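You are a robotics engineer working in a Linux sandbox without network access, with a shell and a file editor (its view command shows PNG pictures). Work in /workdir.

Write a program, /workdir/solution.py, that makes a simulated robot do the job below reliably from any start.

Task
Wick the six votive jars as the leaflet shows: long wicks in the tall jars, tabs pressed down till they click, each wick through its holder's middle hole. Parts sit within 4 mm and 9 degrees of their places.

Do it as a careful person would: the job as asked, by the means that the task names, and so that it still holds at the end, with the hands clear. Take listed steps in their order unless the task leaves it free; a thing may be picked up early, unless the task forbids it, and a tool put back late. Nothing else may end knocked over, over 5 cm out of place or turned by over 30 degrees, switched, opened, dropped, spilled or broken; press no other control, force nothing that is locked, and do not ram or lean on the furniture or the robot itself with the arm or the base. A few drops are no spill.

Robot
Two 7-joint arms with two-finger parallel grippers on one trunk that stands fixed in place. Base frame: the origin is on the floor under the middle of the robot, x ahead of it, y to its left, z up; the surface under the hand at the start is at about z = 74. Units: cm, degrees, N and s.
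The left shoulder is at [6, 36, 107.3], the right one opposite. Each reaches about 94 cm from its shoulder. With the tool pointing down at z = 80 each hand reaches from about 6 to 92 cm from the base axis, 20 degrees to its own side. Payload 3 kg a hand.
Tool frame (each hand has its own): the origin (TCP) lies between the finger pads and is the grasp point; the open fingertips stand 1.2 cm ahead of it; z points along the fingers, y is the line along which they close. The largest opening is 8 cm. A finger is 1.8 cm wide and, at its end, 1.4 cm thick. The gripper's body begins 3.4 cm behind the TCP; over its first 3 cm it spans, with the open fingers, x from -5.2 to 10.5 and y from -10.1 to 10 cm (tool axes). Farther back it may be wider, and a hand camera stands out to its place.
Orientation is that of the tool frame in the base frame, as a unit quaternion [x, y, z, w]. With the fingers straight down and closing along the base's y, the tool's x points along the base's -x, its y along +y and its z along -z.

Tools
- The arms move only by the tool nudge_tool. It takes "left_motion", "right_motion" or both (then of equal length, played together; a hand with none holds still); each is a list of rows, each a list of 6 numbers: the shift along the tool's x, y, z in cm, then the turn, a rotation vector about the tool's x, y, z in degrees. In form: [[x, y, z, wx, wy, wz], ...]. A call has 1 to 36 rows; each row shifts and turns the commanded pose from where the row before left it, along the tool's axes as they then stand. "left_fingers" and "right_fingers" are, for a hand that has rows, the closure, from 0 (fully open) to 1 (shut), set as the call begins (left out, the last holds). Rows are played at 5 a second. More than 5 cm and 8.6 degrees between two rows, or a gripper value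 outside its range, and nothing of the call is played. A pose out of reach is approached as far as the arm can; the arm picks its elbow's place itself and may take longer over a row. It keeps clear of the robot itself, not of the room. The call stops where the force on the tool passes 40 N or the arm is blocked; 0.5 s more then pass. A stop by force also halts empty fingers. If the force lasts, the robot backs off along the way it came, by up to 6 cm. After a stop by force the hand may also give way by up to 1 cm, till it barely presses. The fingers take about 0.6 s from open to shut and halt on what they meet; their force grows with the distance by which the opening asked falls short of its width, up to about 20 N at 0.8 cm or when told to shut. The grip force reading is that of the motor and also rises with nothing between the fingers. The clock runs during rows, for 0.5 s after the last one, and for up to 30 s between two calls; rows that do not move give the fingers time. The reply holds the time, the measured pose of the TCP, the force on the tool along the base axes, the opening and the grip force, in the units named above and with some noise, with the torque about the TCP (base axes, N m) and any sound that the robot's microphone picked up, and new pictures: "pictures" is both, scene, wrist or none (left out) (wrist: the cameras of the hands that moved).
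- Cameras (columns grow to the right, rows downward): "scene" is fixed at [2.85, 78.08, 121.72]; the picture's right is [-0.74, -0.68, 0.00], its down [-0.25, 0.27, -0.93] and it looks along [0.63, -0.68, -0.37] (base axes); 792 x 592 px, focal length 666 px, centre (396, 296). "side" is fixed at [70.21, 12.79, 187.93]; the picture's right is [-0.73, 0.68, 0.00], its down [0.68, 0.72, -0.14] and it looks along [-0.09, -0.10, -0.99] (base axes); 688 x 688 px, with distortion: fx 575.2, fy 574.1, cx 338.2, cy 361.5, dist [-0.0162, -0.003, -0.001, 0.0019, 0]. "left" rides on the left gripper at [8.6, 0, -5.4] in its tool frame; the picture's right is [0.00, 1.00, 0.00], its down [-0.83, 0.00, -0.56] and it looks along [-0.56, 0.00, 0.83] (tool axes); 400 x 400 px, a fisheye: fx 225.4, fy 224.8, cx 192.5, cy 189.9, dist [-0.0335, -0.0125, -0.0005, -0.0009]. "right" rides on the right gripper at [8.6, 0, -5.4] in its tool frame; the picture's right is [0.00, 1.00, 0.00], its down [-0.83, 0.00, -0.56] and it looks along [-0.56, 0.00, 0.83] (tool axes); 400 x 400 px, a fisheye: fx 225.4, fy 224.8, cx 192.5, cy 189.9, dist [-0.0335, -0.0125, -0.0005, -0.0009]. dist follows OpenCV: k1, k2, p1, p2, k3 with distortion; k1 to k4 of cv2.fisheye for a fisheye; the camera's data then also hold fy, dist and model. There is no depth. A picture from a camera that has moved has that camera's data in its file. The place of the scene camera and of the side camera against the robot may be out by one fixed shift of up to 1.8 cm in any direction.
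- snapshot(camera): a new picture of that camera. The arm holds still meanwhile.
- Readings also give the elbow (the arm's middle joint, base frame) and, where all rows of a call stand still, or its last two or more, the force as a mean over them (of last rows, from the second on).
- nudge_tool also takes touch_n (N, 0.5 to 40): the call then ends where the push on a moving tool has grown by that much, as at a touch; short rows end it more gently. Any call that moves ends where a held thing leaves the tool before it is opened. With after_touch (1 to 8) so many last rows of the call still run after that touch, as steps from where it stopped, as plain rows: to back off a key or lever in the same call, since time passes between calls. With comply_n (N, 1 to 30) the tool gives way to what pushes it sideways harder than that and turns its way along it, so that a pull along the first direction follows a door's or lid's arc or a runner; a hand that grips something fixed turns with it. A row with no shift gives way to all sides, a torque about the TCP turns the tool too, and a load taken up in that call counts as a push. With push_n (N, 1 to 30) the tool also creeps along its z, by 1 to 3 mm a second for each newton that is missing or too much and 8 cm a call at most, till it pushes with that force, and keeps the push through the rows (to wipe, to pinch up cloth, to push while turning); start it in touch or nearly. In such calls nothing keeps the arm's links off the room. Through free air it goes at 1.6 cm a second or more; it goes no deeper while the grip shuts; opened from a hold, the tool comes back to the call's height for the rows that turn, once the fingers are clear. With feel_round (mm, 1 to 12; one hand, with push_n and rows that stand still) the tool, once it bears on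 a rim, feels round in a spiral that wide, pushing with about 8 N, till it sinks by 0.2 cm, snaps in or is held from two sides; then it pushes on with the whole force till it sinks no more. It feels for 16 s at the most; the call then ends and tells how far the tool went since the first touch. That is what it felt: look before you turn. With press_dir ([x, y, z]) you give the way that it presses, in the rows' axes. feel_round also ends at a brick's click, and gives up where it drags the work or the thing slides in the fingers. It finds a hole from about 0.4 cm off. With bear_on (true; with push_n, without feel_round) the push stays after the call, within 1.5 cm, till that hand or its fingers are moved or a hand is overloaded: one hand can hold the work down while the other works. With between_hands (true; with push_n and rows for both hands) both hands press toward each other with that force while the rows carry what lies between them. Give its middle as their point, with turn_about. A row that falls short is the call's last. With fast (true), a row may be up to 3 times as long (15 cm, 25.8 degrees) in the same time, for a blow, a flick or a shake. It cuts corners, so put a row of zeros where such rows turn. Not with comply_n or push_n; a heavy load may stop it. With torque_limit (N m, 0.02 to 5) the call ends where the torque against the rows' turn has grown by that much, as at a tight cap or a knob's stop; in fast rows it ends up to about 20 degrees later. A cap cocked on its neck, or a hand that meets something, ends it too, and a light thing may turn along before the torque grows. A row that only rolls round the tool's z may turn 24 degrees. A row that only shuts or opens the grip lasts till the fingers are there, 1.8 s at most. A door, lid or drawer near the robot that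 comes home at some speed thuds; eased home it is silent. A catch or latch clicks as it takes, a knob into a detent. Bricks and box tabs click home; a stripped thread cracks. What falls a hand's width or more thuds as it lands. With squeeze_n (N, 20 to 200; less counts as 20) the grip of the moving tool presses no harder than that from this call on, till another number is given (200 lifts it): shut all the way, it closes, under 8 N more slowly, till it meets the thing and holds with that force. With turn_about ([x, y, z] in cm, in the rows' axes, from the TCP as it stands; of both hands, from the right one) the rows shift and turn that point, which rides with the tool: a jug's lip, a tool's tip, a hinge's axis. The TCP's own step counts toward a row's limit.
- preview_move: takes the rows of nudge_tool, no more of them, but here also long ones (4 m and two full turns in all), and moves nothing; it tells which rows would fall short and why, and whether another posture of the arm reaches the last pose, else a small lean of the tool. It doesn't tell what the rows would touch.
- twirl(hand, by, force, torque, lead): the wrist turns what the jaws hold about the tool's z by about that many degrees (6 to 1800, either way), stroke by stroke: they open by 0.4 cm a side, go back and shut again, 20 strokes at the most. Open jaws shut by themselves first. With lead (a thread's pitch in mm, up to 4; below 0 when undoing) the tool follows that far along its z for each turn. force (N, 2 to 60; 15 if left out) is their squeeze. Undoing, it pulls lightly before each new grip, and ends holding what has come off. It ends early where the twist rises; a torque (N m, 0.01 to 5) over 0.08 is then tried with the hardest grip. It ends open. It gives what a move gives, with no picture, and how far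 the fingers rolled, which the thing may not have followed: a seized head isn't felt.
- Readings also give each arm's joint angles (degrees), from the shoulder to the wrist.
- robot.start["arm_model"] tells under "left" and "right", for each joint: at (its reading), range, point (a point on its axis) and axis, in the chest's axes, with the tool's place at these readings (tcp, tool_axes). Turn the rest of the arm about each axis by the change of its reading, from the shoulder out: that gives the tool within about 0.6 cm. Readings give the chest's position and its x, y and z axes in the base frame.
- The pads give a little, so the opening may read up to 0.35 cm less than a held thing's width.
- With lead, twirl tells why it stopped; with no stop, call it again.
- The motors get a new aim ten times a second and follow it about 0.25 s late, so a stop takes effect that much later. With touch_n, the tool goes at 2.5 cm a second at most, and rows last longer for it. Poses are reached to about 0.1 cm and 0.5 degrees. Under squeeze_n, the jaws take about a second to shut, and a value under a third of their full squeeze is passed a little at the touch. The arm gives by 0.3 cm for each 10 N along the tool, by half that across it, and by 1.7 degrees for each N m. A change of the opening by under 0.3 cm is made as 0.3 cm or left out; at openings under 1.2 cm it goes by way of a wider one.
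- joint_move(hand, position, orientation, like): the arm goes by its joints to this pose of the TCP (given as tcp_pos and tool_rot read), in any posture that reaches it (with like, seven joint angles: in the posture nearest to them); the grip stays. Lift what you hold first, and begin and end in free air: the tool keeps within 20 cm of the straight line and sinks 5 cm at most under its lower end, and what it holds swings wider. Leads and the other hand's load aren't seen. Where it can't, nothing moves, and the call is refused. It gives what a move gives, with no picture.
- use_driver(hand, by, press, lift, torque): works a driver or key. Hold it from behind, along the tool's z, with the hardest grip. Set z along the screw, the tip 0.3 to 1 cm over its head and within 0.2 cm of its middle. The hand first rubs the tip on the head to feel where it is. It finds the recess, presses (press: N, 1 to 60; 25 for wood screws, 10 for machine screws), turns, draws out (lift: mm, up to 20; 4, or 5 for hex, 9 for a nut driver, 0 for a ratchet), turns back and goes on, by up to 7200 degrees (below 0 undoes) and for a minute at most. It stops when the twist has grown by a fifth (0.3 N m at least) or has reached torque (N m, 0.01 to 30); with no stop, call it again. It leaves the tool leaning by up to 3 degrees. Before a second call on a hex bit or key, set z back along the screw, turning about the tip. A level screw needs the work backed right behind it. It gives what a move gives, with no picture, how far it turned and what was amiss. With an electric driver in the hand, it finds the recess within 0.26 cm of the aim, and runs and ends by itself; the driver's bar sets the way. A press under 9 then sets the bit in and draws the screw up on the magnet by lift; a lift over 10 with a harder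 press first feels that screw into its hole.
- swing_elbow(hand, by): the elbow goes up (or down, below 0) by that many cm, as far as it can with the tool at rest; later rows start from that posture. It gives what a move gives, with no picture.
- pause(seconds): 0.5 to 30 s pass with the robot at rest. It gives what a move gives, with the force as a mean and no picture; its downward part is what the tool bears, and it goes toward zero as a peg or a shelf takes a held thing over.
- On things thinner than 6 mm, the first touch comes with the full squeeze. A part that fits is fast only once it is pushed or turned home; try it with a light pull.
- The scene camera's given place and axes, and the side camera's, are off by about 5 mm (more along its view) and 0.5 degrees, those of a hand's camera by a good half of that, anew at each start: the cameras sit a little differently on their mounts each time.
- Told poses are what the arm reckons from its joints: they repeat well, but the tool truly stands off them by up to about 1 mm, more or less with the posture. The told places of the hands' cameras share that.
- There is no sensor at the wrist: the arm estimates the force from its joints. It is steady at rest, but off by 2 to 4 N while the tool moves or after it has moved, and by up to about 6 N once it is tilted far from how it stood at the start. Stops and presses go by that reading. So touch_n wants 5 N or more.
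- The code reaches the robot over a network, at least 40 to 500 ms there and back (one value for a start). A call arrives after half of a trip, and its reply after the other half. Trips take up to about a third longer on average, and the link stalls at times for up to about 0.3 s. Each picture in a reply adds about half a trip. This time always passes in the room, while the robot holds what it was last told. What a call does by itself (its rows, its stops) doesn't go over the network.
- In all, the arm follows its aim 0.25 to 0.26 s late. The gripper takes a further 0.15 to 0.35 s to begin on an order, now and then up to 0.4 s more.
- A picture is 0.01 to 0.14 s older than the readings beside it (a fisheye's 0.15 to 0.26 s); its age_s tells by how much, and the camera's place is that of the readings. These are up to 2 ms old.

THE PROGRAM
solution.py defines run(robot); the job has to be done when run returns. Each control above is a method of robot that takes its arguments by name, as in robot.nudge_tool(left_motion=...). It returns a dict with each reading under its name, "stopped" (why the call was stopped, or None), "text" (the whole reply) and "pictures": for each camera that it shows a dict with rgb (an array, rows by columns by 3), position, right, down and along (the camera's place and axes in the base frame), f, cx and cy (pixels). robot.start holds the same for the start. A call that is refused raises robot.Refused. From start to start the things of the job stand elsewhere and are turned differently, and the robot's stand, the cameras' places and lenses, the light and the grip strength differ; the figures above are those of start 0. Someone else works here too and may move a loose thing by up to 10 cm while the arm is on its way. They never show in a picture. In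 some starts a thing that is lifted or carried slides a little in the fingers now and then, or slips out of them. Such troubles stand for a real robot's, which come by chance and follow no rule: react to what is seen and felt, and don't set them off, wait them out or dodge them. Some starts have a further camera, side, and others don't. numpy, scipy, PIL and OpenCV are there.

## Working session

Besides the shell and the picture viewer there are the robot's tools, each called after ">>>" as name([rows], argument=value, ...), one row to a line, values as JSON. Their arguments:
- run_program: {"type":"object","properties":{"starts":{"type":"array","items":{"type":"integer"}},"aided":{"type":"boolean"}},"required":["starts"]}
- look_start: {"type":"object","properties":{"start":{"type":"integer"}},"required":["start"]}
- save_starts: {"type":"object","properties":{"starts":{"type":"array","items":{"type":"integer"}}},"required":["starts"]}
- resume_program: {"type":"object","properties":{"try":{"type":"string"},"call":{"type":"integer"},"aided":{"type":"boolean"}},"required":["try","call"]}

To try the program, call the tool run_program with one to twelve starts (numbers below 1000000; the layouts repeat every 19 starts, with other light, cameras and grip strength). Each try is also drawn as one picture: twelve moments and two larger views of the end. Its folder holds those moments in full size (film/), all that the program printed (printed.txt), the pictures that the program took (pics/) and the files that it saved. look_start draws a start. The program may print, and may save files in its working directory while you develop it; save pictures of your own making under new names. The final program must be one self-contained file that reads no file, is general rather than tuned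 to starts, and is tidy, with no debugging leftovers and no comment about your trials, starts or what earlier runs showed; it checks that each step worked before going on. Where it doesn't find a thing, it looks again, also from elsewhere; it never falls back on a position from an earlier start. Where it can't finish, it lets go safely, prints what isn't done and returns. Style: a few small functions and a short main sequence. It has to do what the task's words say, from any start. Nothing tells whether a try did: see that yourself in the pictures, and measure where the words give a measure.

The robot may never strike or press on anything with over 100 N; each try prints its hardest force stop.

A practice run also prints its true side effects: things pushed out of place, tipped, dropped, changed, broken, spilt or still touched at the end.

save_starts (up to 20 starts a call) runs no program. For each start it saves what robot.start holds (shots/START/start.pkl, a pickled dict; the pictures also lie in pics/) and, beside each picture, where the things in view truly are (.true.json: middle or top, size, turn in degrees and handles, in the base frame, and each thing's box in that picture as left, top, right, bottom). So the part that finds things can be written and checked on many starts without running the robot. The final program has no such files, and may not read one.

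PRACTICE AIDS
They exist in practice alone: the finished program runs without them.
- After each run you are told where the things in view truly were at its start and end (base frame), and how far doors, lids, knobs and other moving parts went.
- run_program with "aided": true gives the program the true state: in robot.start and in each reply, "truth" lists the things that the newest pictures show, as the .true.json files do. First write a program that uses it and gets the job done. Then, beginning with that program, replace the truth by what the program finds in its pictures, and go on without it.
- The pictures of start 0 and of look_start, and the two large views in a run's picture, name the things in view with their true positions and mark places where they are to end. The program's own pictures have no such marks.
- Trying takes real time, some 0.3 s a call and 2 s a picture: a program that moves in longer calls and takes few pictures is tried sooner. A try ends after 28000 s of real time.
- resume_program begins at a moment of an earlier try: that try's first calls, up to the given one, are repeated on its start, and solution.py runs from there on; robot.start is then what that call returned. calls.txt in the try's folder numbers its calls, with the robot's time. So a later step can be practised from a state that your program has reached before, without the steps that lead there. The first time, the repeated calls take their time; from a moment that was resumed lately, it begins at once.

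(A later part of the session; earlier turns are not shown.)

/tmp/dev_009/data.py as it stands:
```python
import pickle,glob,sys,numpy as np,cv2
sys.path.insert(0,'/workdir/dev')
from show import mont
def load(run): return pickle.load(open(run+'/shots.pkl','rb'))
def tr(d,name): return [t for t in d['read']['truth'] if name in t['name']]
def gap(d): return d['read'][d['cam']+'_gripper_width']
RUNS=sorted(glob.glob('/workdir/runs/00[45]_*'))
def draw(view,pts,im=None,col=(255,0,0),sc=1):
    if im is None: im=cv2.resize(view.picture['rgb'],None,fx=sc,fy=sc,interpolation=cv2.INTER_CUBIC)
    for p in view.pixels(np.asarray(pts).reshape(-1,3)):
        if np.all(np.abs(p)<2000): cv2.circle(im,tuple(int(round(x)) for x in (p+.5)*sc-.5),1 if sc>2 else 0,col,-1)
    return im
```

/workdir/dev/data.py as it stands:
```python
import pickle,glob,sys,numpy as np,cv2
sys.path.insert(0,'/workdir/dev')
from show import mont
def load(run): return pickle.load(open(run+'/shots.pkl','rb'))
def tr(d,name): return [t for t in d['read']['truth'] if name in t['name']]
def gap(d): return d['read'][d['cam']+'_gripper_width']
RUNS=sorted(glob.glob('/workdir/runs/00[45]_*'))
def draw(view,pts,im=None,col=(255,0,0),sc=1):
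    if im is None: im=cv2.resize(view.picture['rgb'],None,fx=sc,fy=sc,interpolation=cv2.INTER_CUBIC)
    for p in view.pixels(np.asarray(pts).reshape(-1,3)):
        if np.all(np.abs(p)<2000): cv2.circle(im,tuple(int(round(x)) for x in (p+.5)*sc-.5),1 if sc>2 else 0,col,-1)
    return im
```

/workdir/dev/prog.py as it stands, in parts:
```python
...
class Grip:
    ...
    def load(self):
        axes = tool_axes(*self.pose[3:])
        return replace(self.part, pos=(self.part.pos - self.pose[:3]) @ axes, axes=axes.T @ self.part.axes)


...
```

>>> run_program(starts=[3,4,5,7,9,10,12,13,14,15,17,18], aided=true)

```text
start 3: the program ran to its end; ended at 1298 s after 492 calls; force stops 0; side effects: none; picture: runs/010_start3/film.png
truly, at the start (base frame, cm): pouring board middle [63.3, 19.9, 75.1], turned 81.0 degrees; tall votive jar middle [70.3, 54.5, 77.9], turned 154.0 degrees; small wick holder middle [57.6, -0.9, 76.5], turned 11.0 degrees; tall votive jar middle [80.2, 49.6, 77.9], turned 173.0 degrees; small wick holder middle [58.4, -5.1, 76.5], turned 11.0 degrees; tall votive jar middle [87.0, 59.8, 77.9], turned -74.0 degrees; small wick holder middle [59.2, -9.4, 76.5], turned 11.0 degrees; short votive jar middle [57.9, 45.1, 76.7], turned 74.0 degrees; small wick holder middle [60.0, -13.6, 76.5], turned 11.0 degrees; short votive jar middle [54.8, 69.9, 76.7], turned 169.0 degrees; small wick holder middle [60.8, -17.8, 76.5], turned 11.0 degrees; short votive jar middle [68.5, 42.2, 76.7], turned 165.0 degrees; small wick holder middle [61.5, -22.1, 76.5], turned 11.0 degrees; long wick middle [80.6, -3.3, 79.7], turned 100.0 degrees; long wick middle [81.3, -7.3, 79.7], turned 100.0 degrees; long wick middle [81.9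, -11.2, 79.7], turned 100.0 degrees
truly, at the end (base frame, cm): pouring board middle [63.3, 19.9, 75.1], turned 81.0 degrees; tall votive jar middle [68.3, 19.2, 78.9], turned 125.0 degrees; small wick holder middle [59.9, 30.7, 80.1], turned -9.0 degrees; tall votive jar middle [66.7, 9.3, 78.9], turned 144.0 degrees; small wick holder middle [68.2, 19.3, 82.5], turned -8.0 degrees; tall votive jar middle [69.8, 29.0, 78.9], turned -88.0 degrees; small wick holder middle [70.0, 29.1, 82.5], turned -8.0 degrees; short votive jar middle [58.3, 20.6, 77.7], turned 42.0 degrees; small wick holder middle [58.2, 20.6, 80.1], turned -9.0 degrees; short votive jar middle [60.0, 30.6, 77.7], turned 138.0 degrees; small wick holder middle [56.7, 11.0, 80.1], turned -9.0 degrees; short votive jar middle [56.8, 10.9, 77.7], turned 164.0 degrees; small wick holder middle [66.7, 9.4, 82.5], turned -7.0 degrees; long wick middle [69.8, 29.0, 80.5], turned 103.0 degrees; long wick middle [68.3, 19.2, 80.5], turned 115.0 degrees; long wick middle [66.7, 9.3, 80.5], turned 114.0 degrees
SB the fingers didn't get hold 
SB the fingers didn't get hold 
SB the fingers didn't get hold 
SB the fingers didn't get hold 
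Not fitted: ['holder']
VERDICT 0 bad; calls 492 clock 1298

start 4: the program ran to its end; ended at 752 s after 395 calls; force stops 0; side effects: none; picture: runs/010_start4/film.png
truly, at the start (base frame, cm): pouring board middle [64.1, 10.8, 75.1], turned -109.0 degrees; tall votive jar middle [70.0, 39.3, 77.9], turned 157.0 degrees; small wick holder middle [60.9, -13.0, 76.5], turned 18.0 degrees; tall votive jar middle [54.9, 52.9, 77.9], turned 115.0 degrees; small wick holder middle [62.2, -17.1, 76.5], turned 18.0 degrees; tall votive jar middle [72.2, 52.0, 77.9], turned 8.0 degrees; small wick holder middle [63.5, -21.2, 76.5], turned 18.0 degrees; short votive jar middle [81.8, 44.0, 76.7], turned 97.0 degrees; small wick holder middle [64.8, -25.3, 76.5], turned 18.0 degrees; short votive jar middle [83.5, 30.8, 76.7], turned 90.0 degrees; small wick holder middle [66.1, -29.4, 76.5], turned 18.0 degrees; short votive jar middle [57.2, 41.5, 76.7], turned -93.0 degrees; small wick holder middle [67.4, -33.5, 76.5], turned 18.0 degrees; long wick middle [78.9, -11.8, 79.7], turned 89.0 degrees; long wick middle [78.8, -15.8, 79.7], turned 89.0 degrees; long wick middle [78.8, -19.8, 79.7], turned 89.0 degrees
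truly, at the end (base frame, cm): pouring board middle [64.1, 10.8, 75.1], turned -109.0 degrees; tall votive jar middle [65.5, -0.3, 78.9], turned 127.0 degrees; small wick holder middle [72.1, 18.5, 82.5], turned -18.0 degrees; tall votive jar middle [72.0, 18.6, 78.9], turned 85.0 degrees; small wick holder middle [62.4, 21.7, 80.1], turned -19.0 degrees; tall votive jar middle [68.8, 9.1, 78.9], turned -23.0 degrees; small wick holder middle [59.3, 12.4, 80.1], turned -19.0 degrees; short votive jar middle [59.4, 12.4, 77.7], turned 82.0 degrees; small wick holder middle [56.1, 2.9, 80.1], turned -20.0 degrees; short votive jar middle [62.5, 21.8, 77.7], turned 74.0 degrees; small wick holder middle [68.9, 9.1, 82.5], turned -19.0 degrees; short votive jar middle [56.1, 2.9, 77.7], turned -123.0 degrees; small wick holder middle [65.4, -0.3, 82.5], turned -19.0 degrees; long wick middle [72.0, 18.6, 80.5], turned 103.0 degrees; long wick middle [68.8, 9.1, 80.5], turned 95.0 degrees; long wick middle [65.5, -0.3, 80.5], turned 102.0 degrees
SB a part slipped out of the fi
All six jars are wicked.
VERDICT 0 bad; calls 395 clock 752

start 5: the program ran to its end; ended at 685 s after 363 calls; force stops 0; side effects: none; picture: runs/010_start5/film.png
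truly, at the start (base frame, cm): pouring board middle [53.9, 14.7, 75.1], turned 167.0 degrees; tall votive jar middle [62.6, 32.7, 77.9], turned 93.0 degrees; small wick holder middle [50.7, -10.8, 76.5], turned 4.0 degrees; tall votive jar middle [44.0, 66.2, 77.9], turned 17.0 degrees; small wick holder middle [51.0, -15.1, 76.5], turned 4.0 degrees; tall votive jar middle [45.8, 55.4, 77.9], turned -170.0 degrees; small wick holder middle [51.3, -19.4, 76.5], turned 4.0 degrees; short votive jar middle [47.2, 36.6, 76.7], turned 149.0 degrees; small wick holder middle [51.6, -23.7, 76.5], turned 4.0 degrees; short votive jar middle [64.0, 53.0, 76.7], turned 79.0 degrees; small wick holder middle [51.9, -27.9, 76.5], turned 4.0 degrees; short votive jar middle [54.8, 48.1, 76.7], turned -155.0 degrees; small wick holder middle [52.2, -32.2, 76.5], turned 4.0 degrees; long wick middle [63.0, -8.0, 79.7], turned 86.0 degrees; long wick middle [62.7, -12.0, 79.7], turned 86.0 degrees; long wick middle [62.5, -16.0, 79.7], turned 86.0 degrees
truly, at the end (base frame, cm): pouring board middle [53.9, 14.7, 75.1], turned 167.0 degrees; tall votive jar middle [43.0, 11.9, 78.9], turned 62.0 degrees; small wick holder middle [64.8, 17.6, 80.1], turned -103.0 degrees; tall votive jar middle [62.5, 7.7, 78.9], turned -40.0 degrees; small wick holder middle [54.7, 19.5, 80.1], turned 79.0 degrees; tall votive jar middle [52.8, 9.8, 78.9], turned 130.0 degrees; small wick holder middle [45.0, 21.7, 80.1], turned 78.0 degrees; short votive jar middle [45.2, 21.7, 77.7], turned 89.0 degrees; small wick holder middle [62.4, 7.8, 82.5], turned 79.0 degrees; short votive jar middle [64.7, 17.4, 77.7], turned 94.0 degrees; small wick holder middle [52.6, 9.7, 82.5], turned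 78.0 degrees; short votive jar middle [54.9, 19.6, 77.7], turned -138.0 degrees; small wick holder middle [43.0, 11.9, 82.5], turned 77.0 degrees; long wick middle [62.5, 7.7, 80.5], turned 92.0 degrees; long wick middle [52.8, 9.8, 80.5], turned 104.0 degrees; long wick middle [43.0, 11.9, 80.5], turned 113.0 degrees
All six jars are wicked.
VERDICT 0 bad; calls 363 clock 685

start 7: the program ran to its end; ended at 727 s after 369 calls; force stops 0; side effects: none; picture: runs/010_start7/film.png
truly, at the start (base frame, cm): pouring board middle [58.7, 11.8, 75.1], turned -12.0 degrees; tall votive jar middle [44.4, 47.9, 77.9], turned -49.0 degrees; small wick holder middle [47.9, -8.5, 76.5], turned 26.0 degrees; tall votive jar middle [84.0, 36.8, 77.9], turned -16.0 degrees; small wick holder middle [49.8, -12.4, 76.5], turned 26.0 degrees; tall votive jar middle [67.8, 47.3, 77.9], turned -8.0 degrees; small wick holder middle [51.6, -16.3, 76.5], turned 26.0 degrees; short votive jar middle [60.0, 33.6, 76.7], turned -27.0 degrees; small wick holder middle [53.5, -20.2, 76.5], turned 26.0 degrees; short votive jar middle [42.9, 60.9, 76.7], turned -8.0 degrees; small wick holder middle [55.3, -24.0, 76.5], turned 26.0 degrees; short votive jar middle [55.8, 48.1, 76.7], turned -102.0 degrees; small wick holder middle [57.2, -27.9, 76.5], turned 26.0 degrees; long wick middle [72.7, -9.4, 79.7], turned 78.0 degrees; long wick middle [71.8, -13.3, 79.7], turned 78.0 degrees; long wick middle [71.0, -17.2, 79.7], turned 78.0 degrees
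truly, at the end (base frame, cm): pouring board middle [58.7, 11.8, 75.1], turned -12.0 degrees; tall votive jar middle [47.9, 9.1, 78.9], turned -94.0 degrees; small wick holder middle [69.6, 14.6, 80.1], turned -105.0 degrees; tall votive jar middle [67.5, 4.9, 78.9], turned -32.0 degrees; small wick holder middle [59.6, 16.6, 80.1], turned 77.0 degrees; tall votive jar middle [57.6, 6.9, 78.9], turned -53.0 degrees; small wick holder middle [50.0, 18.9, 80.1], turned 77.0 degrees; short votive jar middle [50.0, 18.8, 77.7], turned -88.0 degrees; small wick holder middle [67.5, 4.8, 82.5], turned 78.0 degrees; short votive jar middle [69.6, 14.5, 77.7], turned -11.0 degrees; small wick holder middle [57.7, 7.0, 82.5], turned 78.0 degrees; short votive jar middle [59.7, 16.7, 77.7], turned -87.0 degrees; small wick holder middle [47.9, 9.1, 82.5], turned 78.0 degrees; long wick middle [67.5, 4.9, 80.5], turned 105.0 degrees; long wick middle [57.6, 6.9, 80.5], turned 108.0 degrees; long wick middle [47.9, 9.1, 80.5], turned 110.0 degrees
All six jars are wicked.
VERDICT 0 bad; calls 369 clock 727

start 9: the program ran to its end; ended at 756 s after 384 calls; force stops 0; side effects: none; picture: runs/010_start9/film.png
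truly, at the start (base frame, cm): pouring board middle [57.8, 23.4, 75.1], turned -163.0 degrees; tall votive jar middle [42.7, 43.8, 77.9], turned 176.0 degrees; small wick holder middle [48.7, -2.0, 76.5], turned 27.0 degrees; tall votive jar middle [72.9, 46.4, 77.9], turned 102.0 degrees; small wick holder middle [50.7, -5.8, 76.5], turned 27.0 degrees; tall votive jar middle [53.4, 50.2, 77.9], turned 25.0 degrees; small wick holder middle [52.6, -9.7, 76.5], turned 27.0 degrees; short votive jar middle [45.0, 52.2, 76.7], turned -87.0 degrees; small wick holder middle [54.6, -13.5, 76.5], turned 27.0 degrees; short votive jar middle [46.5, 64.4, 76.7], turned -47.0 degrees; small wick holder middle [56.5, -17.3, 76.5], turned 27.0 degrees; short votive jar middle [67.8, 75.5, 76.7], turned -142.0 degrees; small wick holder middle [58.5, -21.2, 76.5], turned 27.0 degrees; long wick middle [68.7, 4.2, 79.7], turned 107.0 degrees; long wick middle [69.9, 0.4, 79.7], turned 107.0 degrees; long wick middle [71.0, -3.5, 79.7], turned 107.0 degrees
truly, at the end (base frame, cm): pouring board middle [57.8, 23.4, 75.1], turned -163.0 degrees; tall votive jar middle [49.7, 15.6, 78.9], turned 129.0 degrees; small wick holder middle [68.7, 21.2, 82.5], turned -74.0 degrees; tall votive jar middle [59.2, 18.5, 78.9], turned 85.0 degrees; small wick holder middle [56.1, 27.9, 80.1], turned -73.0 degrees; tall votive jar middle [68.7, 21.4, 78.9], turned -4.0 degrees; small wick holder middle [65.8, 31.0, 80.1], turned -74.0 degrees; short votive jar middle [46.7, 25.2, 77.7], turned -133.0 degrees; small wick holder middle [46.8, 25.3, 80.1], turned 106.0 degrees; short votive jar middle [56.2, 28.1, 77.7], turned -106.0 degrees; small wick holder middle [59.1, 18.3,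 82.5], turned 106.0 degrees; short votive jar middle [65.8, 31.0, 77.7], turned 158.0 degrees; small wick holder middle [49.8, 15.6, 82.5], turned 105.0 degrees; long wick middle [68.7, 21.4, 80.5], turned 122.0 degrees; long wick middle [59.2, 18.5, 80.5], turned 117.0 degrees; long wick middle [49.7, 15.6, 80.5], turned 116.0 degrees
All six jars are wicked.
VERDICT 0 bad; calls 384 clock 756

start 10: the program ran to its end; ended at 779 s after 392 calls; force stops 0; side effects: none; picture: runs/010_start10/film.png
truly, at the start (base frame, cm): pouring board middle [61.9, 16.6, 75.1], turned -3.0 degrees; tall votive jar middle [72.9, 33.0, 77.9], turned -152.0 degrees; small wick holder middle [62.2, -5.2, 76.5], turned -20.0 degrees; tall votive jar middle [75.9, 58.4, 77.9], turned -64.0 degrees; small wick holder middle [60.8, -9.3, 76.5], turned -20.0 degrees; tall votive jar middle [78.2, 70.2, 77.9], turned -129.0 degrees; small wick holder middle [59.3, -13.3, 76.5], turned -20.0 degrees; short votive jar middle [53.3, 38.9, 76.7], turned 21.0 degrees; small wick holder middle [57.8, -17.4, 76.5], turned -20.0 degrees; short votive jar middle [62.1, 54.7, 76.7], turned 42.0 degrees; small wick holder middle [56.3, -21.4, 76.5], turned -20.0 degrees; short votive jar middle [52.5, 67.6, 76.7], turned 143.0 degrees; small wick holder middle [54.9, -25.5, 76.5], turned -20.0 degrees; long wick middle [78.6, -4.1, 79.7], turned 86.0 degrees; long wick middle [78.3, -8.1, 79.7], turned 86.0 degrees; long wick middle [78.1, -12.0, 79.7], turned 86.0 degrees
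truly, at the end (base frame, cm): pouring board middle [61.9, 16.6, 75.1], turned -3.0 degrees; tall votive jar middle [51.5, 12.2, 78.9], turned -180.0 degrees; small wick holder middle [71.6, 11.1, 82.5], turned -94.0 degrees; tall votive jar middle [61.5, 11.6, 78.9], turned -94.0 degrees; small wick holder middle [62.1, 21.9, 80.1], turned -95.0 degrees; tall votive jar middle [71.6, 11.0, 78.9], turned -173.0 degrees; small wick holder middle [72.2, 21.1, 80.1], turned -95.0 degrees; short votive jar middle [52.1, 22.2, 77.7], turned -26.0 degrees; small wick holder middle [52.1, 22.3, 80.1], turned 86.0 degrees; short votive jar middle [62.2, 21.7, 77.7], turned -18.0 degrees; small wick holder middle [61.5, 11.6, 82.5], turned 86.0 degrees; short votive jar middle [72.1, 21.0, 77.7], turned 156.0 degrees; small wick holder middle [51.3, 12.3, 82.5], turned 87.0 degrees; long wick middle [71.6, 11.0, 80.5], turned 91.0 degrees; long wick middle [61.5, 11.6, 80.5], turned 108.0 degrees; long wick middle [51.5, 12.2, 80.5], turned 117.0 degrees
All six jars are wicked.
VERDICT 0 bad; calls 392 clock 778

start 12: the program ran to its end; ended at 1312 s after 550 calls; force stops 0; side effects: none; picture: runs/010_start12/film.png
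truly, at the start (base frame, cm): pouring board middle [62.9, 26.0, 75.1], turned 5.0 degrees; tall votive jar middle [74.6, 44.4, 77.9], turned 101.0 degrees; small wick holder middle [58.7, 7.2, 76.5], turned -17.0 degrees; tall votive jar middle [65.2, 54.5, 77.9], turned -16.0 degrees; small wick holder middle [57.5, 3.1, 76.5], turned -17.0 degrees; tall votive jar middle [59.1, 67.4, 77.9], turned 1.0 degrees; small wick holder middle [56.2, -1.1, 76.5], turned -17.0 degrees; short votive jar middle [62.4, 75.5, 76.7], turned 76.0 degrees; small wick holder middle [55.0, -5.2, 76.5], turned -17.0 degrees; short votive jar middle [74.8, 66.7, 76.7], turned 72.0 degrees; small wick holder middle [53.7, -9.3, 76.5], turned -17.0 degrees; short votive jar middle [51.7, 77.5, 76.7], turned 41.0 degrees; small wick holder middle [52.5, -13.4, 76.5], turned -17.0 degrees; long wick middle [74.7, 6.0, 79.7], turned 86.0 degrees; long wick middle [74.4, 2.0, 79.7], turned 86.0 degrees; long wick middle [74.1, -2.0, 79.7], turned 86.0 degrees
truly, at the end (base frame, cm): pouring board middle [62.9, 26.0, 75.1], turned 5.0 degrees; tall votive jar middle [53.3, 20.0, 78.9], turned 88.0 degrees; small wick holder middle [63.4, 21.0, 82.5], turned -85.0 degrees; tall votive jar middle [63.3, 21.0, 78.9], turned -44.0 degrees; small wick holder middle [73.4, 21.9, 82.5], turned -86.0 degrees; tall votive jar middle [73.4, 21.9, 78.9], turned -45.0 degrees; small wick holder middle [52.2, 29.9, 80.1], turned -85.0 degrees; short votive jar middle [62.3, 30.8, 77.7], turned 92.0 degrees; small wick holder middle [62.3, 30.9, 80.1], turned -85.0 degrees; short votive jar middle [52.3, 29.9, 77.7], turned 27.0 degrees; small wick holder middle [72.1, 31.8, 80.1], turned -85.0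 degrees; short votive jar middle [72.3, 31.8, 77.7], turned 41.0 degrees; small wick holder middle [53.2, 19.8, 82.5], turned 95.0 degrees; long wick middle [63.3, 21.0, 80.5], turned 93.0 degrees; long wick middle [73.4, 21.9, 80.5], turned 101.0 degrees; long wick middle [53.3, 20.0, 80.5], turned 107.0 degrees
SB a short jar isn't where it w
SB the fingers didn't get hold 
Not fitted: ['holder']
VERDICT 0 bad; calls 550 clock 1312

start 13: the program ran to its end; ended at 1088 s after 473 calls; force stops 0; side effects: none; picture: runs/010_start13/film.png
truly, at the start (base frame, cm): pouring board middle [68.7, 21.6, 75.1], turned 6.0 degrees; tall votive jar middle [67.3, 51.1, 77.9], turned -178.0 degrees; small wick holder middle [59.3, -1.2, 76.5], turned 12.0 degrees; tall votive jar middle [84.1, 51.3, 77.9], turned 91.0 degrees; small wick holder middle [60.2, -5.4, 76.5], turned 12.0 degrees; tall votive jar middle [61.6, 42.3, 77.9], turned 53.0 degrees; small wick holder middle [61.1, -9.6, 76.5], turned 12.0 degrees; short votive jar middle [77.1, 70.7, 76.7], turned -64.0 degrees; small wick holder middle [62.0, -13.8, 76.5], turned 12.0 degrees; short votive jar middle [52.8, 52.4, 76.7], turned 47.0 degrees; small wick holder middle [62.9, -18.0, 76.5], turned 12.0 degrees; short votive jar middle [74.8, 41.4, 76.7], turned 88.0 degrees; small wick holder middle [63.9, -22.2, 76.5], turned 12.0 degrees; long wick middle [77.7, -5.7, 79.7], turned 102.0 degrees; long wick middle [78.6, -9.6, 79.7], turned 102.0 degrees; long wick middle [79.4, -13.5, 79.7], turned 102.0 degrees
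truly, at the end (base frame, cm): pouring board middle [68.7, 21.6, 75.1], turned 6.0 degrees; tall votive jar middle [69.2, 16.5, 78.9], turned 151.0 degrees; small wick holder middle [69.2, 16.4, 82.5], turned -84.0 degrees; tall votive jar middle [79.1, 17.7, 78.9], turned 61.0 degrees; small wick holder middle [79.1, 17.6, 82.5], turned -84.0 degrees; tall votive jar middle [59.3, 15.4, 78.9], turned 39.0 degrees; small wick holder middle [58.0, 25.4, 80.1], turned -82.0 degrees; short votive jar middle [78.0, 27.7, 77.7], turned -135.0 degrees; small wick holder middle [68.0, 26.4, 80.1], turned -84.0 degrees; short votive jar middle [68.1, 26.5, 77.7], turned -11.0 degrees; small wick holder middle [78.1, 27.8, 80.1], turned -82.0 degrees; short votive jar middle [58.1, 25.4, 77.7], turned 45.0 degrees; small wick holder middle [59.2, 15.4, 82.5], turned 97.0 degrees; long wick middle [79.1, 17.7, 80.5], turned 116.0 degrees; long wick middle [69.2, 16.5, 80.5], turned 117.0 degrees; long wick middle [59.3, 15.4, 80.5], turned 132.0 degrees
Not fitted: ['holder']
VERDICT 0 bad; calls 473 clock 1088

start 14: the program ran to its end; ended at 764 s after 407 calls; force stops 0; side effects: none; picture: runs/010_start14/film.png
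truly, at the start (base frame, cm): pouring board middle [56.6, 18.2, 75.1], turned 179.0 degrees; tall votive jar middle [47.9, 46.6, 77.9], turned 162.0 degrees; small wick holder middle [53.4, 2.6, 76.5], turned -17.0 degrees; tall votive jar middle [58.1, 61.1, 77.9], turned -30.0 degrees; small wick holder middle [52.2, -1.5, 76.5], turned -17.0 degrees; tall votive jar middle [60.9, 72.3, 77.9], turned -108.0 degrees; small wick holder middle [50.9, -5.6, 76.5], turned -17.0 degrees; short votive jar middle [51.0, 33.1, 76.7], turned 93.0 degrees; small wick holder middle [49.7, -9.7, 76.5], turned -17.0 degrees; short votive jar middle [65.5, 47.1, 76.7], turned 97.0 degrees; small wick holder middle [48.4, -13.8, 76.5], turned -17.0 degrees; short votive jar middle [45.7, 61.5, 76.7], turned 57.0 degrees; small wick holder middle [47.2, -17.9, 76.5], turned -17.0 degrees; long wick middle [77.8, 1.7, 79.7], turned 64.0 degrees; long wick middle [76.0, -1.9, 79.7], turned 64.0 degrees; long wick middle [74.3, -5.5, 79.7], turned 64.0 degrees
truly, at the end (base frame, cm): pouring board middle [56.6, 18.2, 75.1], turned 179.0 degrees; tall votive jar middle [46.5, 13.2, 78.9], turned 112.0 degrees; small wick holder middle [66.6, 23.1, 80.1], turned 89.0 degrees; tall votive jar middle [56.5, 13.1, 78.9], turned -75.0 degrees; small wick holder middle [56.7, 23.1, 80.1], turned 89.0 degrees; tall votive jar middle [66.5, 13.0, 78.9], turned -156.0 degrees; small wick holder middle [46.6, 23.1, 80.1], turned 89.0 degrees; short votive jar middle [46.6, 23.2, 77.7], turned 48.0 degrees; small wick holder middle [66.5, 12.9, 82.5], turned 90.0 degrees; short votive jar middle [56.6, 23.1, 77.7], turned 37.0 degrees; small wick holder middle [56.5, 13.1, 82.5],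 turned 89.0 degrees; short votive jar middle [66.6, 23.1, 77.7], turned -18.0 degrees; small wick holder middle [46.5, 13.2, 82.5], turned 89.0 degrees; long wick middle [66.5, 13.0, 80.5], turned 59.0 degrees; long wick middle [56.5, 13.1, 80.5], turned 76.0 degrees; long wick middle [46.5, 13.2, 80.5], turned 74.0 degrees
All six jars are wicked.
VERDICT 0 bad; calls 407 clock 764

start 15: the program ran to its end; ended at 864 s after 394 calls; force stops 0; side effects: none; picture: runs/010_start15/film.png
truly, at the start (base frame, cm): pouring board middle [69.4, 16.7, 75.1], turned -91.0 degrees; tall votive jar middle [61.0, 62.1, 77.9], turned 120.0 degrees; small wick holder middle [62.7, -10.7, 76.5], turned 0.0 degrees; tall votive jar middle [79.6, 68.6, 77.9], turned 141.0 degrees; small wick holder middle [62.6, -15.0, 76.5], turned 0.0 degrees; tall votive jar middle [69.6, 58.1, 77.9], turned -175.0 degrees; small wick holder middle [62.6, -19.3, 76.5], turned 0.0 degrees; short votive jar middle [75.8, 48.7, 76.7], turned 48.0 degrees; small wick holder middle [62.6, -23.6, 76.5], turned 0.0 degrees; short votive jar middle [57.7, 44.6, 76.7], turned -122.0 degrees; small wick holder middle [62.6, -27.9, 76.5], turned 0.0 degrees; short votive jar middle [57.0, 53.2, 76.7], turned -178.0 degrees; small wick holder middle [62.5, -32.2, 76.5], turned 0.0 degrees; long wick middle [71.6, -5.8, 79.7], turned 93.0 degrees; long wick middle [71.8, -9.8, 79.7], turned 93.0 degrees; long wick middle [72.1, -13.8, 79.7], turned 93.0 degrees
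truly, at the end (base frame, cm): pouring board middle [69.4, 16.7, 75.1], turned -91.0 degrees; tall votive jar middle [74.4, 16.7, 78.9], turned 76.0 degrees; small wick holder middle [74.2, 6.8, 82.5], turned 0.0 degrees; tall votive jar middle [74.5, 26.8, 78.9], turned 112.0 degrees; small wick holder middle [74.4, 16.9, 82.5], turned 0.0 degrees; tall votive jar middle [74.2, 6.7, 78.9], turned 157.0 degrees; small wick holder middle [74.5, 27.0, 82.5], turned 0.0 degrees; short votive jar middle [64.3, 16.8, 77.7], turned 18.0 degrees; small wick holder middle [64.7, 26.8, 80.1], turned -2.0 degrees; short votive jar middle [64.1, 6.8, 77.7], turned -138.0 degrees; small wick holder middle [64.3, 16.8, 80.1], turned -1.0 degrees; short votive jar middle [64.6, 26.9, 77.7], turned 167.0 degrees; small wick holder middle [64.0, 6.7, 80.1], turned -3.0 degrees; long wick middle [74.2, 6.7, 80.5], turned 88.0 degrees; long wick middle [74.4, 16.7, 80.5], turned 103.0 degrees; long wick middle [74.5, 26.8, 80.5], turned 104.0 degrees
SB a part slipped out of the fi
All six jars are wicked.
VERDICT 0 bad; calls 394 clock 864

start 17: the program ran to its end; ended at 923 s after 391 calls; force stops 0; side effects: none; picture: runs/010_start17/film.png
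truly, at the start (base frame, cm): pouring board middle [59.1, 17.4, 75.1], turned -91.0 degrees; tall votive jar middle [58.7, 41.1, 77.9], turned 7.0 degrees; small wick holder middle [48.9, -2.8, 76.5], turned 0.0 degrees; tall votive jar middle [81.6, 39.2, 77.9], turned -22.0 degrees; small wick holder middle [49.0, -7.1, 76.5], turned 0.0 degrees; tall votive jar middle [42.0, 54.0, 77.9], turned -134.0 degrees; small wick holder middle [49.0, -11.4, 76.5], turned 0.0 degrees; short votive jar middle [40.2, 40.7, 76.7], turned -143.0 degrees; small wick holder middle [49.0, -15.7, 76.5], turned 0.0 degrees; short votive jar middle [39.2, 28.5, 76.7], turned 51.0 degrees; small wick holder middle [49.1, -20.0, 76.5], turned 0.0 degrees; short votive jar middle [59.8, 51.6, 76.7], turned 171.0 degrees; small wick holder middle [49.1, -24.3, 76.5], turned 0.0 degrees; long wick middle [60.8, -5.8, 79.7], turned 104.0 degrees; long wick middle [61.8, -9.7, 79.7], turned 104.0 degrees; long wick middle [62.8, -13.6, 79.7], turned 104.0 degrees
truly, at the end (base frame, cm): pouring board middle [59.1, 17.4, 75.1], turned -91.0 degrees; tall votive jar middle [63.9, 7.3, 78.9], turned -23.0 degrees; small wick holder middle [54.2, 27.3, 80.1], turned -1.0 degrees; tall votive jar middle [64.0, 17.4, 78.9], turned -37.0 degrees; small wick holder middle [64.1, 27.5, 82.5], turned -1.0 degrees; tall votive jar middle [64.2, 27.4, 78.9], turned -164.0 degrees; small wick holder middle [54.1, 17.3, 80.1], turned -1.0 degrees; short votive jar middle [54.0, 17.3, 77.7], turned -158.0 degrees; small wick holder middle [54.0, 7.4, 80.1], turned -1.0 degrees; short votive jar middle [53.9, 7.4, 77.7], turned 34.0 degrees; small wick holder middle [64.0, 17.5, 82.5], turned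 -1.0 degrees; short votive jar middle [54.1, 27.4, 77.7], turned 140.0 degrees; small wick holder middle [63.9, 7.4, 82.5], turned -1.0 degrees; long wick middle [64.0, 17.4, 80.5], turned 117.0 degrees; long wick middle [64.2, 27.4, 80.5], turned 118.0 degrees; long wick middle [63.9, 7.3, 80.5], turned 103.0 degrees
SB a short jar isn't where it w
All six jars are wicked.
VERDICT 0 bad; calls 391 clock 923

start 18: the program ran to its end; ended at 790 s after 409 calls; force stops 0; side effects: pour holder is still touched; picture: runs/010_start18/film.png
truly, at the start (base frame, cm): pouring board middle [62.8, 26.5, 75.1], turned -177.0 degrees; tall votive jar middle [80.4, 59.2, 77.9], turned 132.0 degrees; small wick holder middle [60.7, 8.5, 76.5], turned 3.0 degrees; tall votive jar middle [67.3, 81.2, 77.9], turned -167.0 degrees; small wick holder middle [60.9, 4.2, 76.5], turned 3.0 degrees; tall votive jar middle [87.4, 68.5, 77.9], turned -2.0 degrees; small wick holder middle [61.1, 0.0, 76.5], turned 3.0 degrees; short votive jar middle [70.0, 50.7, 76.7], turned -6.0 degrees; small wick holder middle [61.3, -4.3, 76.5], turned 3.0 degrees; short votive jar middle [51.5, 67.1, 76.7], turned -20.0 degrees; small wick holder middle [61.5, -8.6, 76.5], turned 3.0 degrees; short votive jar middle [52.3, 51.2, 76.7], turned -72.0 degrees; small wick holder middle [61.8, -12.9, 76.5], turned 3.0 degrees; long wick middle [75.6, 9.8, 79.7], turned 80.0 degrees; long wick middle [74.9, 5.9, 79.7], turned 80.0 degrees; long wick middle [74.3, 1.9, 79.7], turned 80.0 degrees
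truly, at the end (base frame, cm): pouring board middle [62.8, 26.5, 75.1], turned -177.0 degrees; tall votive jar middle [63.0, 21.4, 78.9], turned 103.0 degrees; small wick holder middle [37.2, 61.9, 104.6], turned 0.0 degrees; tall votive jar middle [53.0, 21.0, 78.9], turned 149.0 degrees; small wick holder middle [63.1, 21.5, 82.5], turned -87.0 degrees; tall votive jar middle [73.0, 21.8, 78.9], turned -44.0 degrees; small wick holder middle [73.0, 21.8, 82.5], turned -86.0 degrees; short votive jar middle [62.5, 31.5, 77.7], turned 25.0 degrees; small wick holder middle [52.5, 31.1, 80.1], turned -87.0 degrees; short votive jar middle [72.7, 31.9, 77.7], turned -6.0 degrees; small wick holder middle [62.6, 31.6, 80.1], turned -87.0 degrees; short votive jar middle [52.5, 31.1, 77.7], turned -135.0 degrees; small wick holder middle [53.0, 21.1, 82.5], turned 93.0 degrees; long wick middle [53.0, 21.0, 80.5], turned 83.0 degrees; long wick middle [63.0, 21.4, 80.5], turned 84.0 degrees; long wick middle [73.0, 21.8, 80.5], turned 98.0 degrees
SB a short jar isn't where it w
SB a holder didn't go over its 
Stopped: there is no room to put down a holder
Not fitted: ['holder']
VERDICT 1 bad; calls 409 clock 789
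```

```bash
cd /workdir; for s in 3 12 13; do echo "== $s"; awk '/inspect/{f=1} f' runs/010_start$s/log.txt | grep -E "confirm|SEARCHED|SETBACK|PICK" | head -9 | cut -c1-250; done; echo == 18; tail -32 runs/010_start18/log.txt | cut -c1-250
```

```text
== 3
 752.4 #375    confirm <board [63.52 19.91 75.1 ] y81 l0 s0.42 | err [0.22 0.01 0.  ] dy0> -> <board [63.37 19.77 75.1 ] y81 l0 s0.43 | err [ 0.07 -0.13  0.  ] dy0>
 752.4 #375    confirm <holder [66.65  9.31 82.45] y174 l0 s0.55 | err [-0.05 -0.09 -0.05] dy1> -> <holder [66.92  9.44 82.45] y173 l0 s0.63 | err [ 0.22  0.04 -0.05] dy-0>
 752.4 #375    confirm <holder [68.21 19.13 82.45] y172 l0 s0.55 | err [ 0.01 -0.17 -0.05] dy0> -> <holder [68.38 19.29 82.45] y172 l0 s0.60 | err [ 0.18 -0.01 -0.05] dy-0>
 752.4 #375    confirm <holder [69.92 28.99 82.45] y172 l0 s0.56 | err [-0.08 -0.11 -0.05] dy0> -> <holder [70.12 29.13 82.45] y172 l0 s0.53 | err [ 0.12  0.03 -0.05] dy-0>
 752.4 #375    confirm <holder [56.59 10.75 80.05] y171 l0 s0.45 | err [-0.11 -0.25 -0.05] dy0> -> <holder [56.85 10.93 80.05] y171 l0 s0.70 | err [ 0.15 -0.07 -0.05] dy0>
 752.4 #375    confirm <holder [58.05 20.42 80.05] y172 l0 s0.45 | err [-0.15 -0.18 -0.05] dy1> -> <holder [58.3  20.58 80.05] y171 l0 s0.66 | err [ 0.1  -0.02 -0.05] dy-0>
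 752.4 #375    confirm <holder [59.8  30.52 80.05] y171 l0 s0.43 | err [-0.1  -0.18 -0.05] dy-0> -> <holder [59.98 30.71 80.05] y171 l0 s0.62 | err [ 0.08  0.01 -0.05] dy-0>
 805.9 #388 SEARCHED <holder [70.1  29.11 83.25] y-8 l180 s0.57 | err [0.1  0.01 0.75] dy0 tilt0>
 857.0 #400 SEARCHED <holder [66.81  9.45 82.5 ] y173 l1 s0.65 | err [ 0.11  0.05 -0.  ] dy0 tilt0>
== 12
 724.4 #385    confirm <board [62.84 25.96 75.1 ] y5 l0 s0.38 | err [-0.06 -0.04  0.  ] dy-0> -> <board [62.77 25.98 75.1 ] y5 l0 s0.44 | err [-0.13 -0.02  0.  ] dy-0>
 724.4 #385    confirm <holder [53.28 19.91 82.45] y96 l0 s0.63 | err [ 0.08  0.11 -0.05] dy1> -> <holder [53.27 19.8  82.45] y96 l0 s0.76 | err [ 0.07 -0.   -0.05] dy1>
 724.4 #385    confirm <holder [63.36 20.93 82.45] y95 l0 s0.74 | err [-0.04 -0.07 -0.05] dy-0> -> <holder [63.48 20.96 82.45] y95 l0 s0.60 | err [ 0.08 -0.04 -0.05] dy0>
 724.4 #385    confirm <holder [73.34 21.84 82.45] y95 l0 s0.72 | err [-0.06 -0.06 -0.05] dy1> -> <holder [73.45 21.87 82.45] y95 l0 s0.49 | err [ 0.05 -0.03 -0.05] dy1>
 724.4 #385    confirm <holder [52.16 29.87 80.05] y95 l0 s0.70 | err [-0.04 -0.03 -0.05] dy0> -> <holder [52.23 29.85 80.05] y95 l0 s0.71 | err [ 0.03 -0.05 -0.05] dy0>
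 724.4 #385    confirm <holder [62.23 30.87 80.05] y95 l0 s0.67 | err [-0.07 -0.03 -0.05] dy-0> -> <holder [62.24 30.88 80.05] y95 l0 s0.60 | err [-0.06 -0.02 -0.05] dy-0>
 724.4 #385    confirm <holder [72.04 31.72 80.05] y95 l0 s0.63 | err [-0.06 -0.08 -0.05] dy-0> -> None
1199.5 #516 SEARCHED <holder [59.55 -2.81 76.25] y-102 l27 s0.36 | err [  6.35 -22.61  -6.25] dy-17 tilt0>
1211.3 #520 PICK right <holder [59.55 -2.81 76.25] y-102 l27 s0.36 | err [  6.35 -22.61  -6.25] dy-17 tilt0> (-2, 0, -0.1) [ 60.04  -1.11  78.26  78.07 -20.  ] gap 3.0 cost 3.6
== 13
 870.3 #416    confirm <board [68.53 21.51 75.1 ] y6 l0 s0.42 | err [-0.17 -0.09  0.  ] dy-0> -> <board [68.42 21.46 75.1 ] y6 l0 s0.42 | err [-0.28 -0.14  0.  ] dy-0>
 870.3 #416    confirm <holder [59.12 15.35 82.45] y96 l0 s0.61 | err [-0.08 -0.05 -0.05] dy-1> -> <holder [59.09 15.27 82.45] y97 l0 s0.75 | err [-0.11 -0.13 -0.05] dy-0>
 870.3 #416    confirm <holder [68.94 16.19 82.45] y95 l0 s0.68 | err [-0.26 -0.21 -0.05] dy-1> -> <holder [69.12 16.29 82.45] y96 l0 s0.58 | err [-0.08 -0.11 -0.05] dy-0>
 870.3 #416    confirm <holder [78.9  17.28 82.45] y96 l0 s0.66 | err [-0.2  -0.32 -0.05] dy-0> -> <holder [79.07 17.38 82.45] y96 l0 s0.47 | err [-0.03 -0.22 -0.05] dy0>
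 870.3 #416    confirm <holder [57.83 25.13 80.05] y97 l0 s0.65 | err [-0.17 -0.27 -0.05] dy-1> -> <holder [57.93 25.23 80.05] y98 l0 s0.70 | err [-0.07 -0.17 -0.05] dy-0>
 870.3 #416    confirm <holder [67.8  26.16 80.05] y96 l0 s0.61 | err [-0.2  -0.24 -0.05] dy-0> -> <holder [67.94 26.28 80.05] y96 l0 s0.59 | err [-0.06 -0.12 -0.05] dy-0>
 870.3 #416    confirm <holder [77.91 27.52 80.05] y97 l0 s0.58 | err [-0.19 -0.28 -0.05] dy-1> -> None
1067.6 #467 SEARCHED <holder [78.   27.65 80.1 ] y97 l1 s0.47 | err [-0.1  -0.15 -0.  ] dy-1>
1079.0 #471    confirm <board [68.42 21.46 75.1 ] y6 l0 s0.42 | err [-0.28 -0.14  0.  ] dy-0> -> <board [68.45 21.43 75.1 ] y6 l0 s0.43 | err [-0.25 -0.17  0.  ] dy-0>
== 18
 709.2 #362    got 1.36 <holder [61.62 -8.71 76.45] y-177 l0 s0.80 | err [ 0.12 -0.01 -0.05] dy-0>
 716.6 #365    shot 77 left [ 66.02  31.42  86.48 -87.49  -0.12] assemble/thread_holder
 719.2 #367    shot 78 left [ 59.02  31.09  86.49 -87.49  -0.12] assemble/thread_holder
 719.2 #367    load <holder [59.23 31.17 85.08] y92 l0 s0.80 | err [ 0.03 -0.13 -0.02] dy0> -> <holder [59.23 31.17 85.08] y92 l0 s0.80 | err [ 0.03 -0.13 -0.02] dy0>
 719.2 #367    confirm <short wick [62.52 31.28 79.25] y0 l0 s0.00> -> <short wick [62.49 31.42 79.25] y0 l0 s0.47>
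 724.4 #370    lower left 0.04 [-1.4  0.4  1.3] <holder [62.53 31.53 80.09] y93 l0 s0.80 | err [ 0.03 -0.07 -0.01] dy-0>
 729.7 #374    shot 79 left [ 62.53  31.49  86.37 -87.24  -0.33] assemble/thread_holder/release
 729.7 #374    confirm <holder [62.49 31.42 80.05] y93 l0 s0.00 | err [-0.11 -0.18 -0.05] dy-0> -> <holder [62.67 31.45 80.05] y93 l0 s0.47 | err [ 0.07 -0.15 -0.05] dy0>
 729.7 #374 DONE thread_holder
 729.7 #375 PICK left <holder [60.75  8.57 76.45] y-177 l0 s0.00 | err [ 0.05  0.07 -0.05] dy-0> (0, 0, -0.1) [60.81  8.57 77.93  2.69 20.  ] gap 2.6 cost 4.2
 736.6 #377    shot 80 left [60.81  8.57 83.23  2.69 20.  ] assemble/pick
 736.6 #377    confirm <holder [60.75  8.57 76.45] y-177 l0 s0.00 | err [ 0.05  0.07 -0.05] dy-0> -> <holder [60.66  8.43 76.45] y-177 l0 s0.79 | err [-0.04 -0.07 -0.05] dy0>
 740.3 #380    lower left -0.05 [-2.   0.7  0.1] 
 742.2 #381    got 1.32 <holder [60.66  8.43 76.45] y-177 l0 s0.79 | err [-0.04 -0.07 -0.05] dy0 tilt1>
 750.0 #384    shot 81 left [ 76.12  31.92  86.78 -87.48  20.04] assemble/thread_holder
 752.7 #386    shot 82 left [ 69.12  31.59  86.64 -87.48  20.04] assemble/thread_holder
 752.7 #386    load <holder [69.13 31.69 85.03] y93 l0 s0.79 | err [ 0.03 -0.01  0.03] dy1> -> <holder [69.06 31.22 86.4 ] y93 l2 s0.55 | err [-0.04 -0.48  1.4 ] dy1 tilt0>
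 752.7 #386    confirm <short wick [72.62 31.76 79.25] y0 l0 s0.00> -> None
 756.0 #389    lower left 3.79 [-0.1  3.2  2.5] <holder [72.65 31.78 83.84] y92 l1 s0.55 | err [-0.05 -0.42  1.34] dy0 tilt4>
 759.4 #392    shot 83 left [ 76.19  32.4   86.06 -87.48  21.93] assemble/thread_holder
 762.1 #394    shot 84 left [ 69.19  32.07  86.09 -87.48  21.93] assemble/thread_holder
 762.1 #394    load <holder [69.   31.59 85.95] y93 l0 s0.55 | err [-0.1  -0.41  1.35] dy1 tilt4> -> <holder [68.86 31.77 85.98] y93 l5 s0.62 | err [-0.24 -0.23  1.38] dy1 tilt4>
 762.1 #394    confirm <short wick [72.62 31.76 79.25] y0 l0 s0.00> -> None
 768.9 #399    lower left 1.46 [ 0.1  1.1 -0.3] <holder [72.66 31.53 81.51] y93 l1 s0.62 | err [-0.24 -0.17  1.41] dy1>
 772.5 #402    shot 85 left [ 76.33  32.22  86.16 -87.48  26.76] assemble/thread_holder
 775.1 #404    shot 86 left [ 69.34  31.89  86.17 -87.48  26.76] assemble/thread_holder
 775.1 #404    load <holder [69.12 31.53 86.12] y93 l0 s0.62 | err [-0.28 -0.17  1.42] dy1> -> <holder [69.13 31.58 85.75] y93 l4 s0.55 | err [-0.27 -0.12  1.05] dy1 tilt0>
 775.1 #404    confirm <short wick [72.62 31.76 79.25] y0 l0 s0.00> -> None
 779.9 #407    lower left 1.23 [-0.1  0.  -0.7] <holder [72.65 31.96 81.28] y92 l0 s0.55 | err [-0.25 -0.04  1.08] dy0 tilt3>
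 779.9 #407 SETBACK a holder didn't go over its wick
 789.4 #409 VERDICT [('small wick holder', [37.2, 61.9, 104.6], np.float64(34.53), 0.0, 27)]
 789.4 #409 real 920 cpu 46
```

```bash
cd /workdir && for s in 4 15 17 18 12; do echo "== $s"; grep -E -A40 "SETBACK" runs/010_start$s/log.txt | grep -v shot | awk '{print} /SEARCHED/{exit}' | head -22| cut -c1-200; done; tail -qn1 runs/010_*/log.txt
```

```text
== 4
 334.7 #175 SETBACK a part slipped out of the fingers
 334.7 #175 SEARCH long wick [ 79.02 -15.73  89.69] [([78.9, -11.8, 79.7], 89.0, 0), ([78.8, -15.8, 79.7], 80.0, 0), ([65.5, -0.3, 80.5], 102.0, 0)]
 350.1 #181    likeliest 
        <long wick [ 78.88 -15.74  80.77] y0 l0 s0.65 | err [0.08 0.06 1.07]> 
        <long wick [ 78.72 -27.75  80.75] y0 l0 s0.47 | err [ -0.08 -11.95   1.05]> 
        <long wick [ 78.65 -31.7   80.75] y0 l0 s0.47 | err [ -0.15 -15.9    1.05]>
 371.9 #187    likeliest 
        <long wick [ 78.92 -15.79  79.97] y-0 l1 s0.64 | err [0.12 0.01 0.27]>
 371.9 #187 SEARCHED <long wick [ 78.92 -15.79  79.97] y-0 l1 s0.64 | err [0.12 0.01 0.27]>
== 15
 500.2 #234 SETBACK a part slipped out of the fingers
 500.2 #234 SEARCH short wick [68.81 -0.61 83.48] []
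 520.6 #241    likeliest 
        <short wick [70.29 -5.99 79.98] y-0 l1 s0.63> 
        <short wick [76.72 14.63 83.8 ] y149 l86 s0.39> 
        <short wick [ 67.07 -14.51  79.54] y-0 l7 s0.37>
 546.2 #247    likeliest 
        <short wick [70.25 -5.97 79.98] y-0 l1 s0.64>
 546.2 #247 SEARCHED <short wick [70.25 -5.97 79.98] y-0 l1 s0.64>
== 17
 269.1 #103 SETBACK a short jar isn't where it was
 269.1 #103 SEARCH short jar [39.37 28.38 76.7 ] [([40.2, 40.7, 76.7], -143.0, 0), ([42.2, 22.7, 76.7], 50.0, 0)]
 289.2 #110    likeliest 
        <short jar [42.12 22.67 76.7 ] y0 l0 s0.66 | err [-0.08 -0.03  0.  ]> 
        <short jar [46.36 25.48 76.9 ] y31 l90 s0.25 | err [4.16 2.78 0.2 ] tilt0> 
        <short jar [40.61 40.94 76.9 ] y-60 l90 s0.23 | err [0.41 0.24 0.2 ] tilt0>
 321.1 #116    likeliest 
        <short jar [42.14 22.68 76.7 ] y0 l0 s0.69 | err [-0.06 -0.02  0.  ]>
 321.1 #116 SEARCHED <short jar [42.14 22.68 76.7 ] y0 l0 s0.69 | err [-0.06 -0.02  0.  ]>
== 18
 247.2 #116 SETBACK a short jar isn't where it was
 247.2 #116 SEARCH short jar [52.24 50.83 76.7 ] [([70.0, 50.7, 76.7], -6.0, 0), ([51.5, 67.1, 76.7], -20.0, 0), ([49.2, 46.0, 76.7], -74.0, 0)]
 266.0 #123    likeliest 
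        <short jar [49.28 45.87 76.7 ] y0 l0 s0.63 | err [ 0.08 -0.13  0.  ]> 
        <short jar [50.63 33.8  78.62] y-2 l87 s0.28 | err [  1.43 -12.2    1.92] tilt0> 
        <short jar [66.77 50.95 82.03] y-0 l7 s0.22 | err [-3.23  0.25  5.33] tilt0>
 295.0 #129    likeliest 
        <short jar [49.28 45.89 76.7 ] y0 l0 s0.74 | err [ 0.08 -0.11  0.  ]>
 295.0 #129 SEARCHED <short jar [49.28 45.89 76.7 ] y0 l0 s0.74 | err [ 0.08 -0.11  0.  ]>
== 12
 206.8 #100 SETBACK a short jar isn't where it was
 206.8 #100 SEARCH short jar [74.36 66.88 76.7 ] [([62.4, 75.5, 76.7], 76.0, 0), ([80.4, 62.8, 76.7], 72.0, 0)]
 224.4 #107    likeliest 
        <short jar [80.37 62.72 76.7 ] y0 l0 s0.65 | err [-0.03 -0.08  0.  ]> 
        <short jar [84.12 63.04 76.88] y3 l74 s0.26 | err [3.72 0.24 0.18] tilt0> 
        <short jar [62.1  75.31 76.9 ] y-88 l90 s0.24 | err [-0.3  -0.19  0.2 ] tilt0>
 257.5 #113    likeliest 
        <short jar [80.39 62.72 76.7 ] y0 l0 s0.67 | err [-0.01 -0.08  0.  ]>
 257.5 #113 SEARCHED <short jar [80.39 62.72 76.7 ] y0 l0 s0.67 | err [-0.01 -0.08  0.  ]>
 778.4 #392 real 855 cpu 34
1311.6 #550 real 1363 cpu 190
1088.1 #473 real 1125 cpu 82
 764.0 #407 real 845 cpu 35
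 863.7 #394 real 916 cpu 40
 922.7 #391 real 943 cpu 52
 789.4 #409 real 920 cpu 46
1298.4 #492 real 1461 cpu 360
 751.6 #395 real 831 cpu 39
 685.1 #363 real 771 cpu 32
 726.8 #369 real 783 cpu 31
 756.1 #384 real 820 cpu 36
```

```bash
cd /workdir && cat dev/show.py; cat > /tmp/t14.py <<'E'
import sys; sys.path.insert(0,'/workdir/dev')
import prog as P, numpy as np, cv2
from data import *
sh=load('/workdir/runs/010_start18')
ims=[cv2.resize(sh[i]['rgb'][100:330,85:315],None,fx=2,fy=2,interpolation=cv2.INTER_CUBIC) for i in (77,78,79,80,81,82)]
cv2.imwrite('/workdir/pics/a.png',np.vstack([np.hstack(ims[:3]),np.hstack(ims[3:])])[...,::-1])
E
python /tmp/t14.py
```

```text
import pickle,sys,cv2,numpy as np
def mont(ims,n,out,sc=1,labels=None):
    ims=[cv2.resize(np.ascontiguousarray(i[:,:,::-1]),None,fx=sc,fy=sc,interpolation=cv2.INTER_CUBIC) for i in ims]
    H=max(i.shape[0] for i in ims);W=max(i.shape[1] for i in ims)
    M=np.zeros((H*((len(ims)+n-1)//n),W*n,3),np.uint8)
    for j,i in enumerate(ims):
        if labels: cv2.putText(i,str(labels[j]),(5,18),0,.6,(0,0,255),2)
        M[j//n*H:j//n*H+i.shape[0],j%n*W:j%n*W+i.shape[1]]=i
    cv2.imwrite(out,M)
if __name__=='__main__':
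    S=pickle.load(open(sys.argv[1]+'/shots.pkl','rb'))
    idx=eval(sys.argv[2])
    mont([S[i]['rgb'] for i in idx],int(sys.argv[3]),sys.argv[5] if len(sys.argv)>5 else 'pics/a.png',float(sys.argv[4]),[f"{i} {S[i]['tag']}" for i in idx])
```

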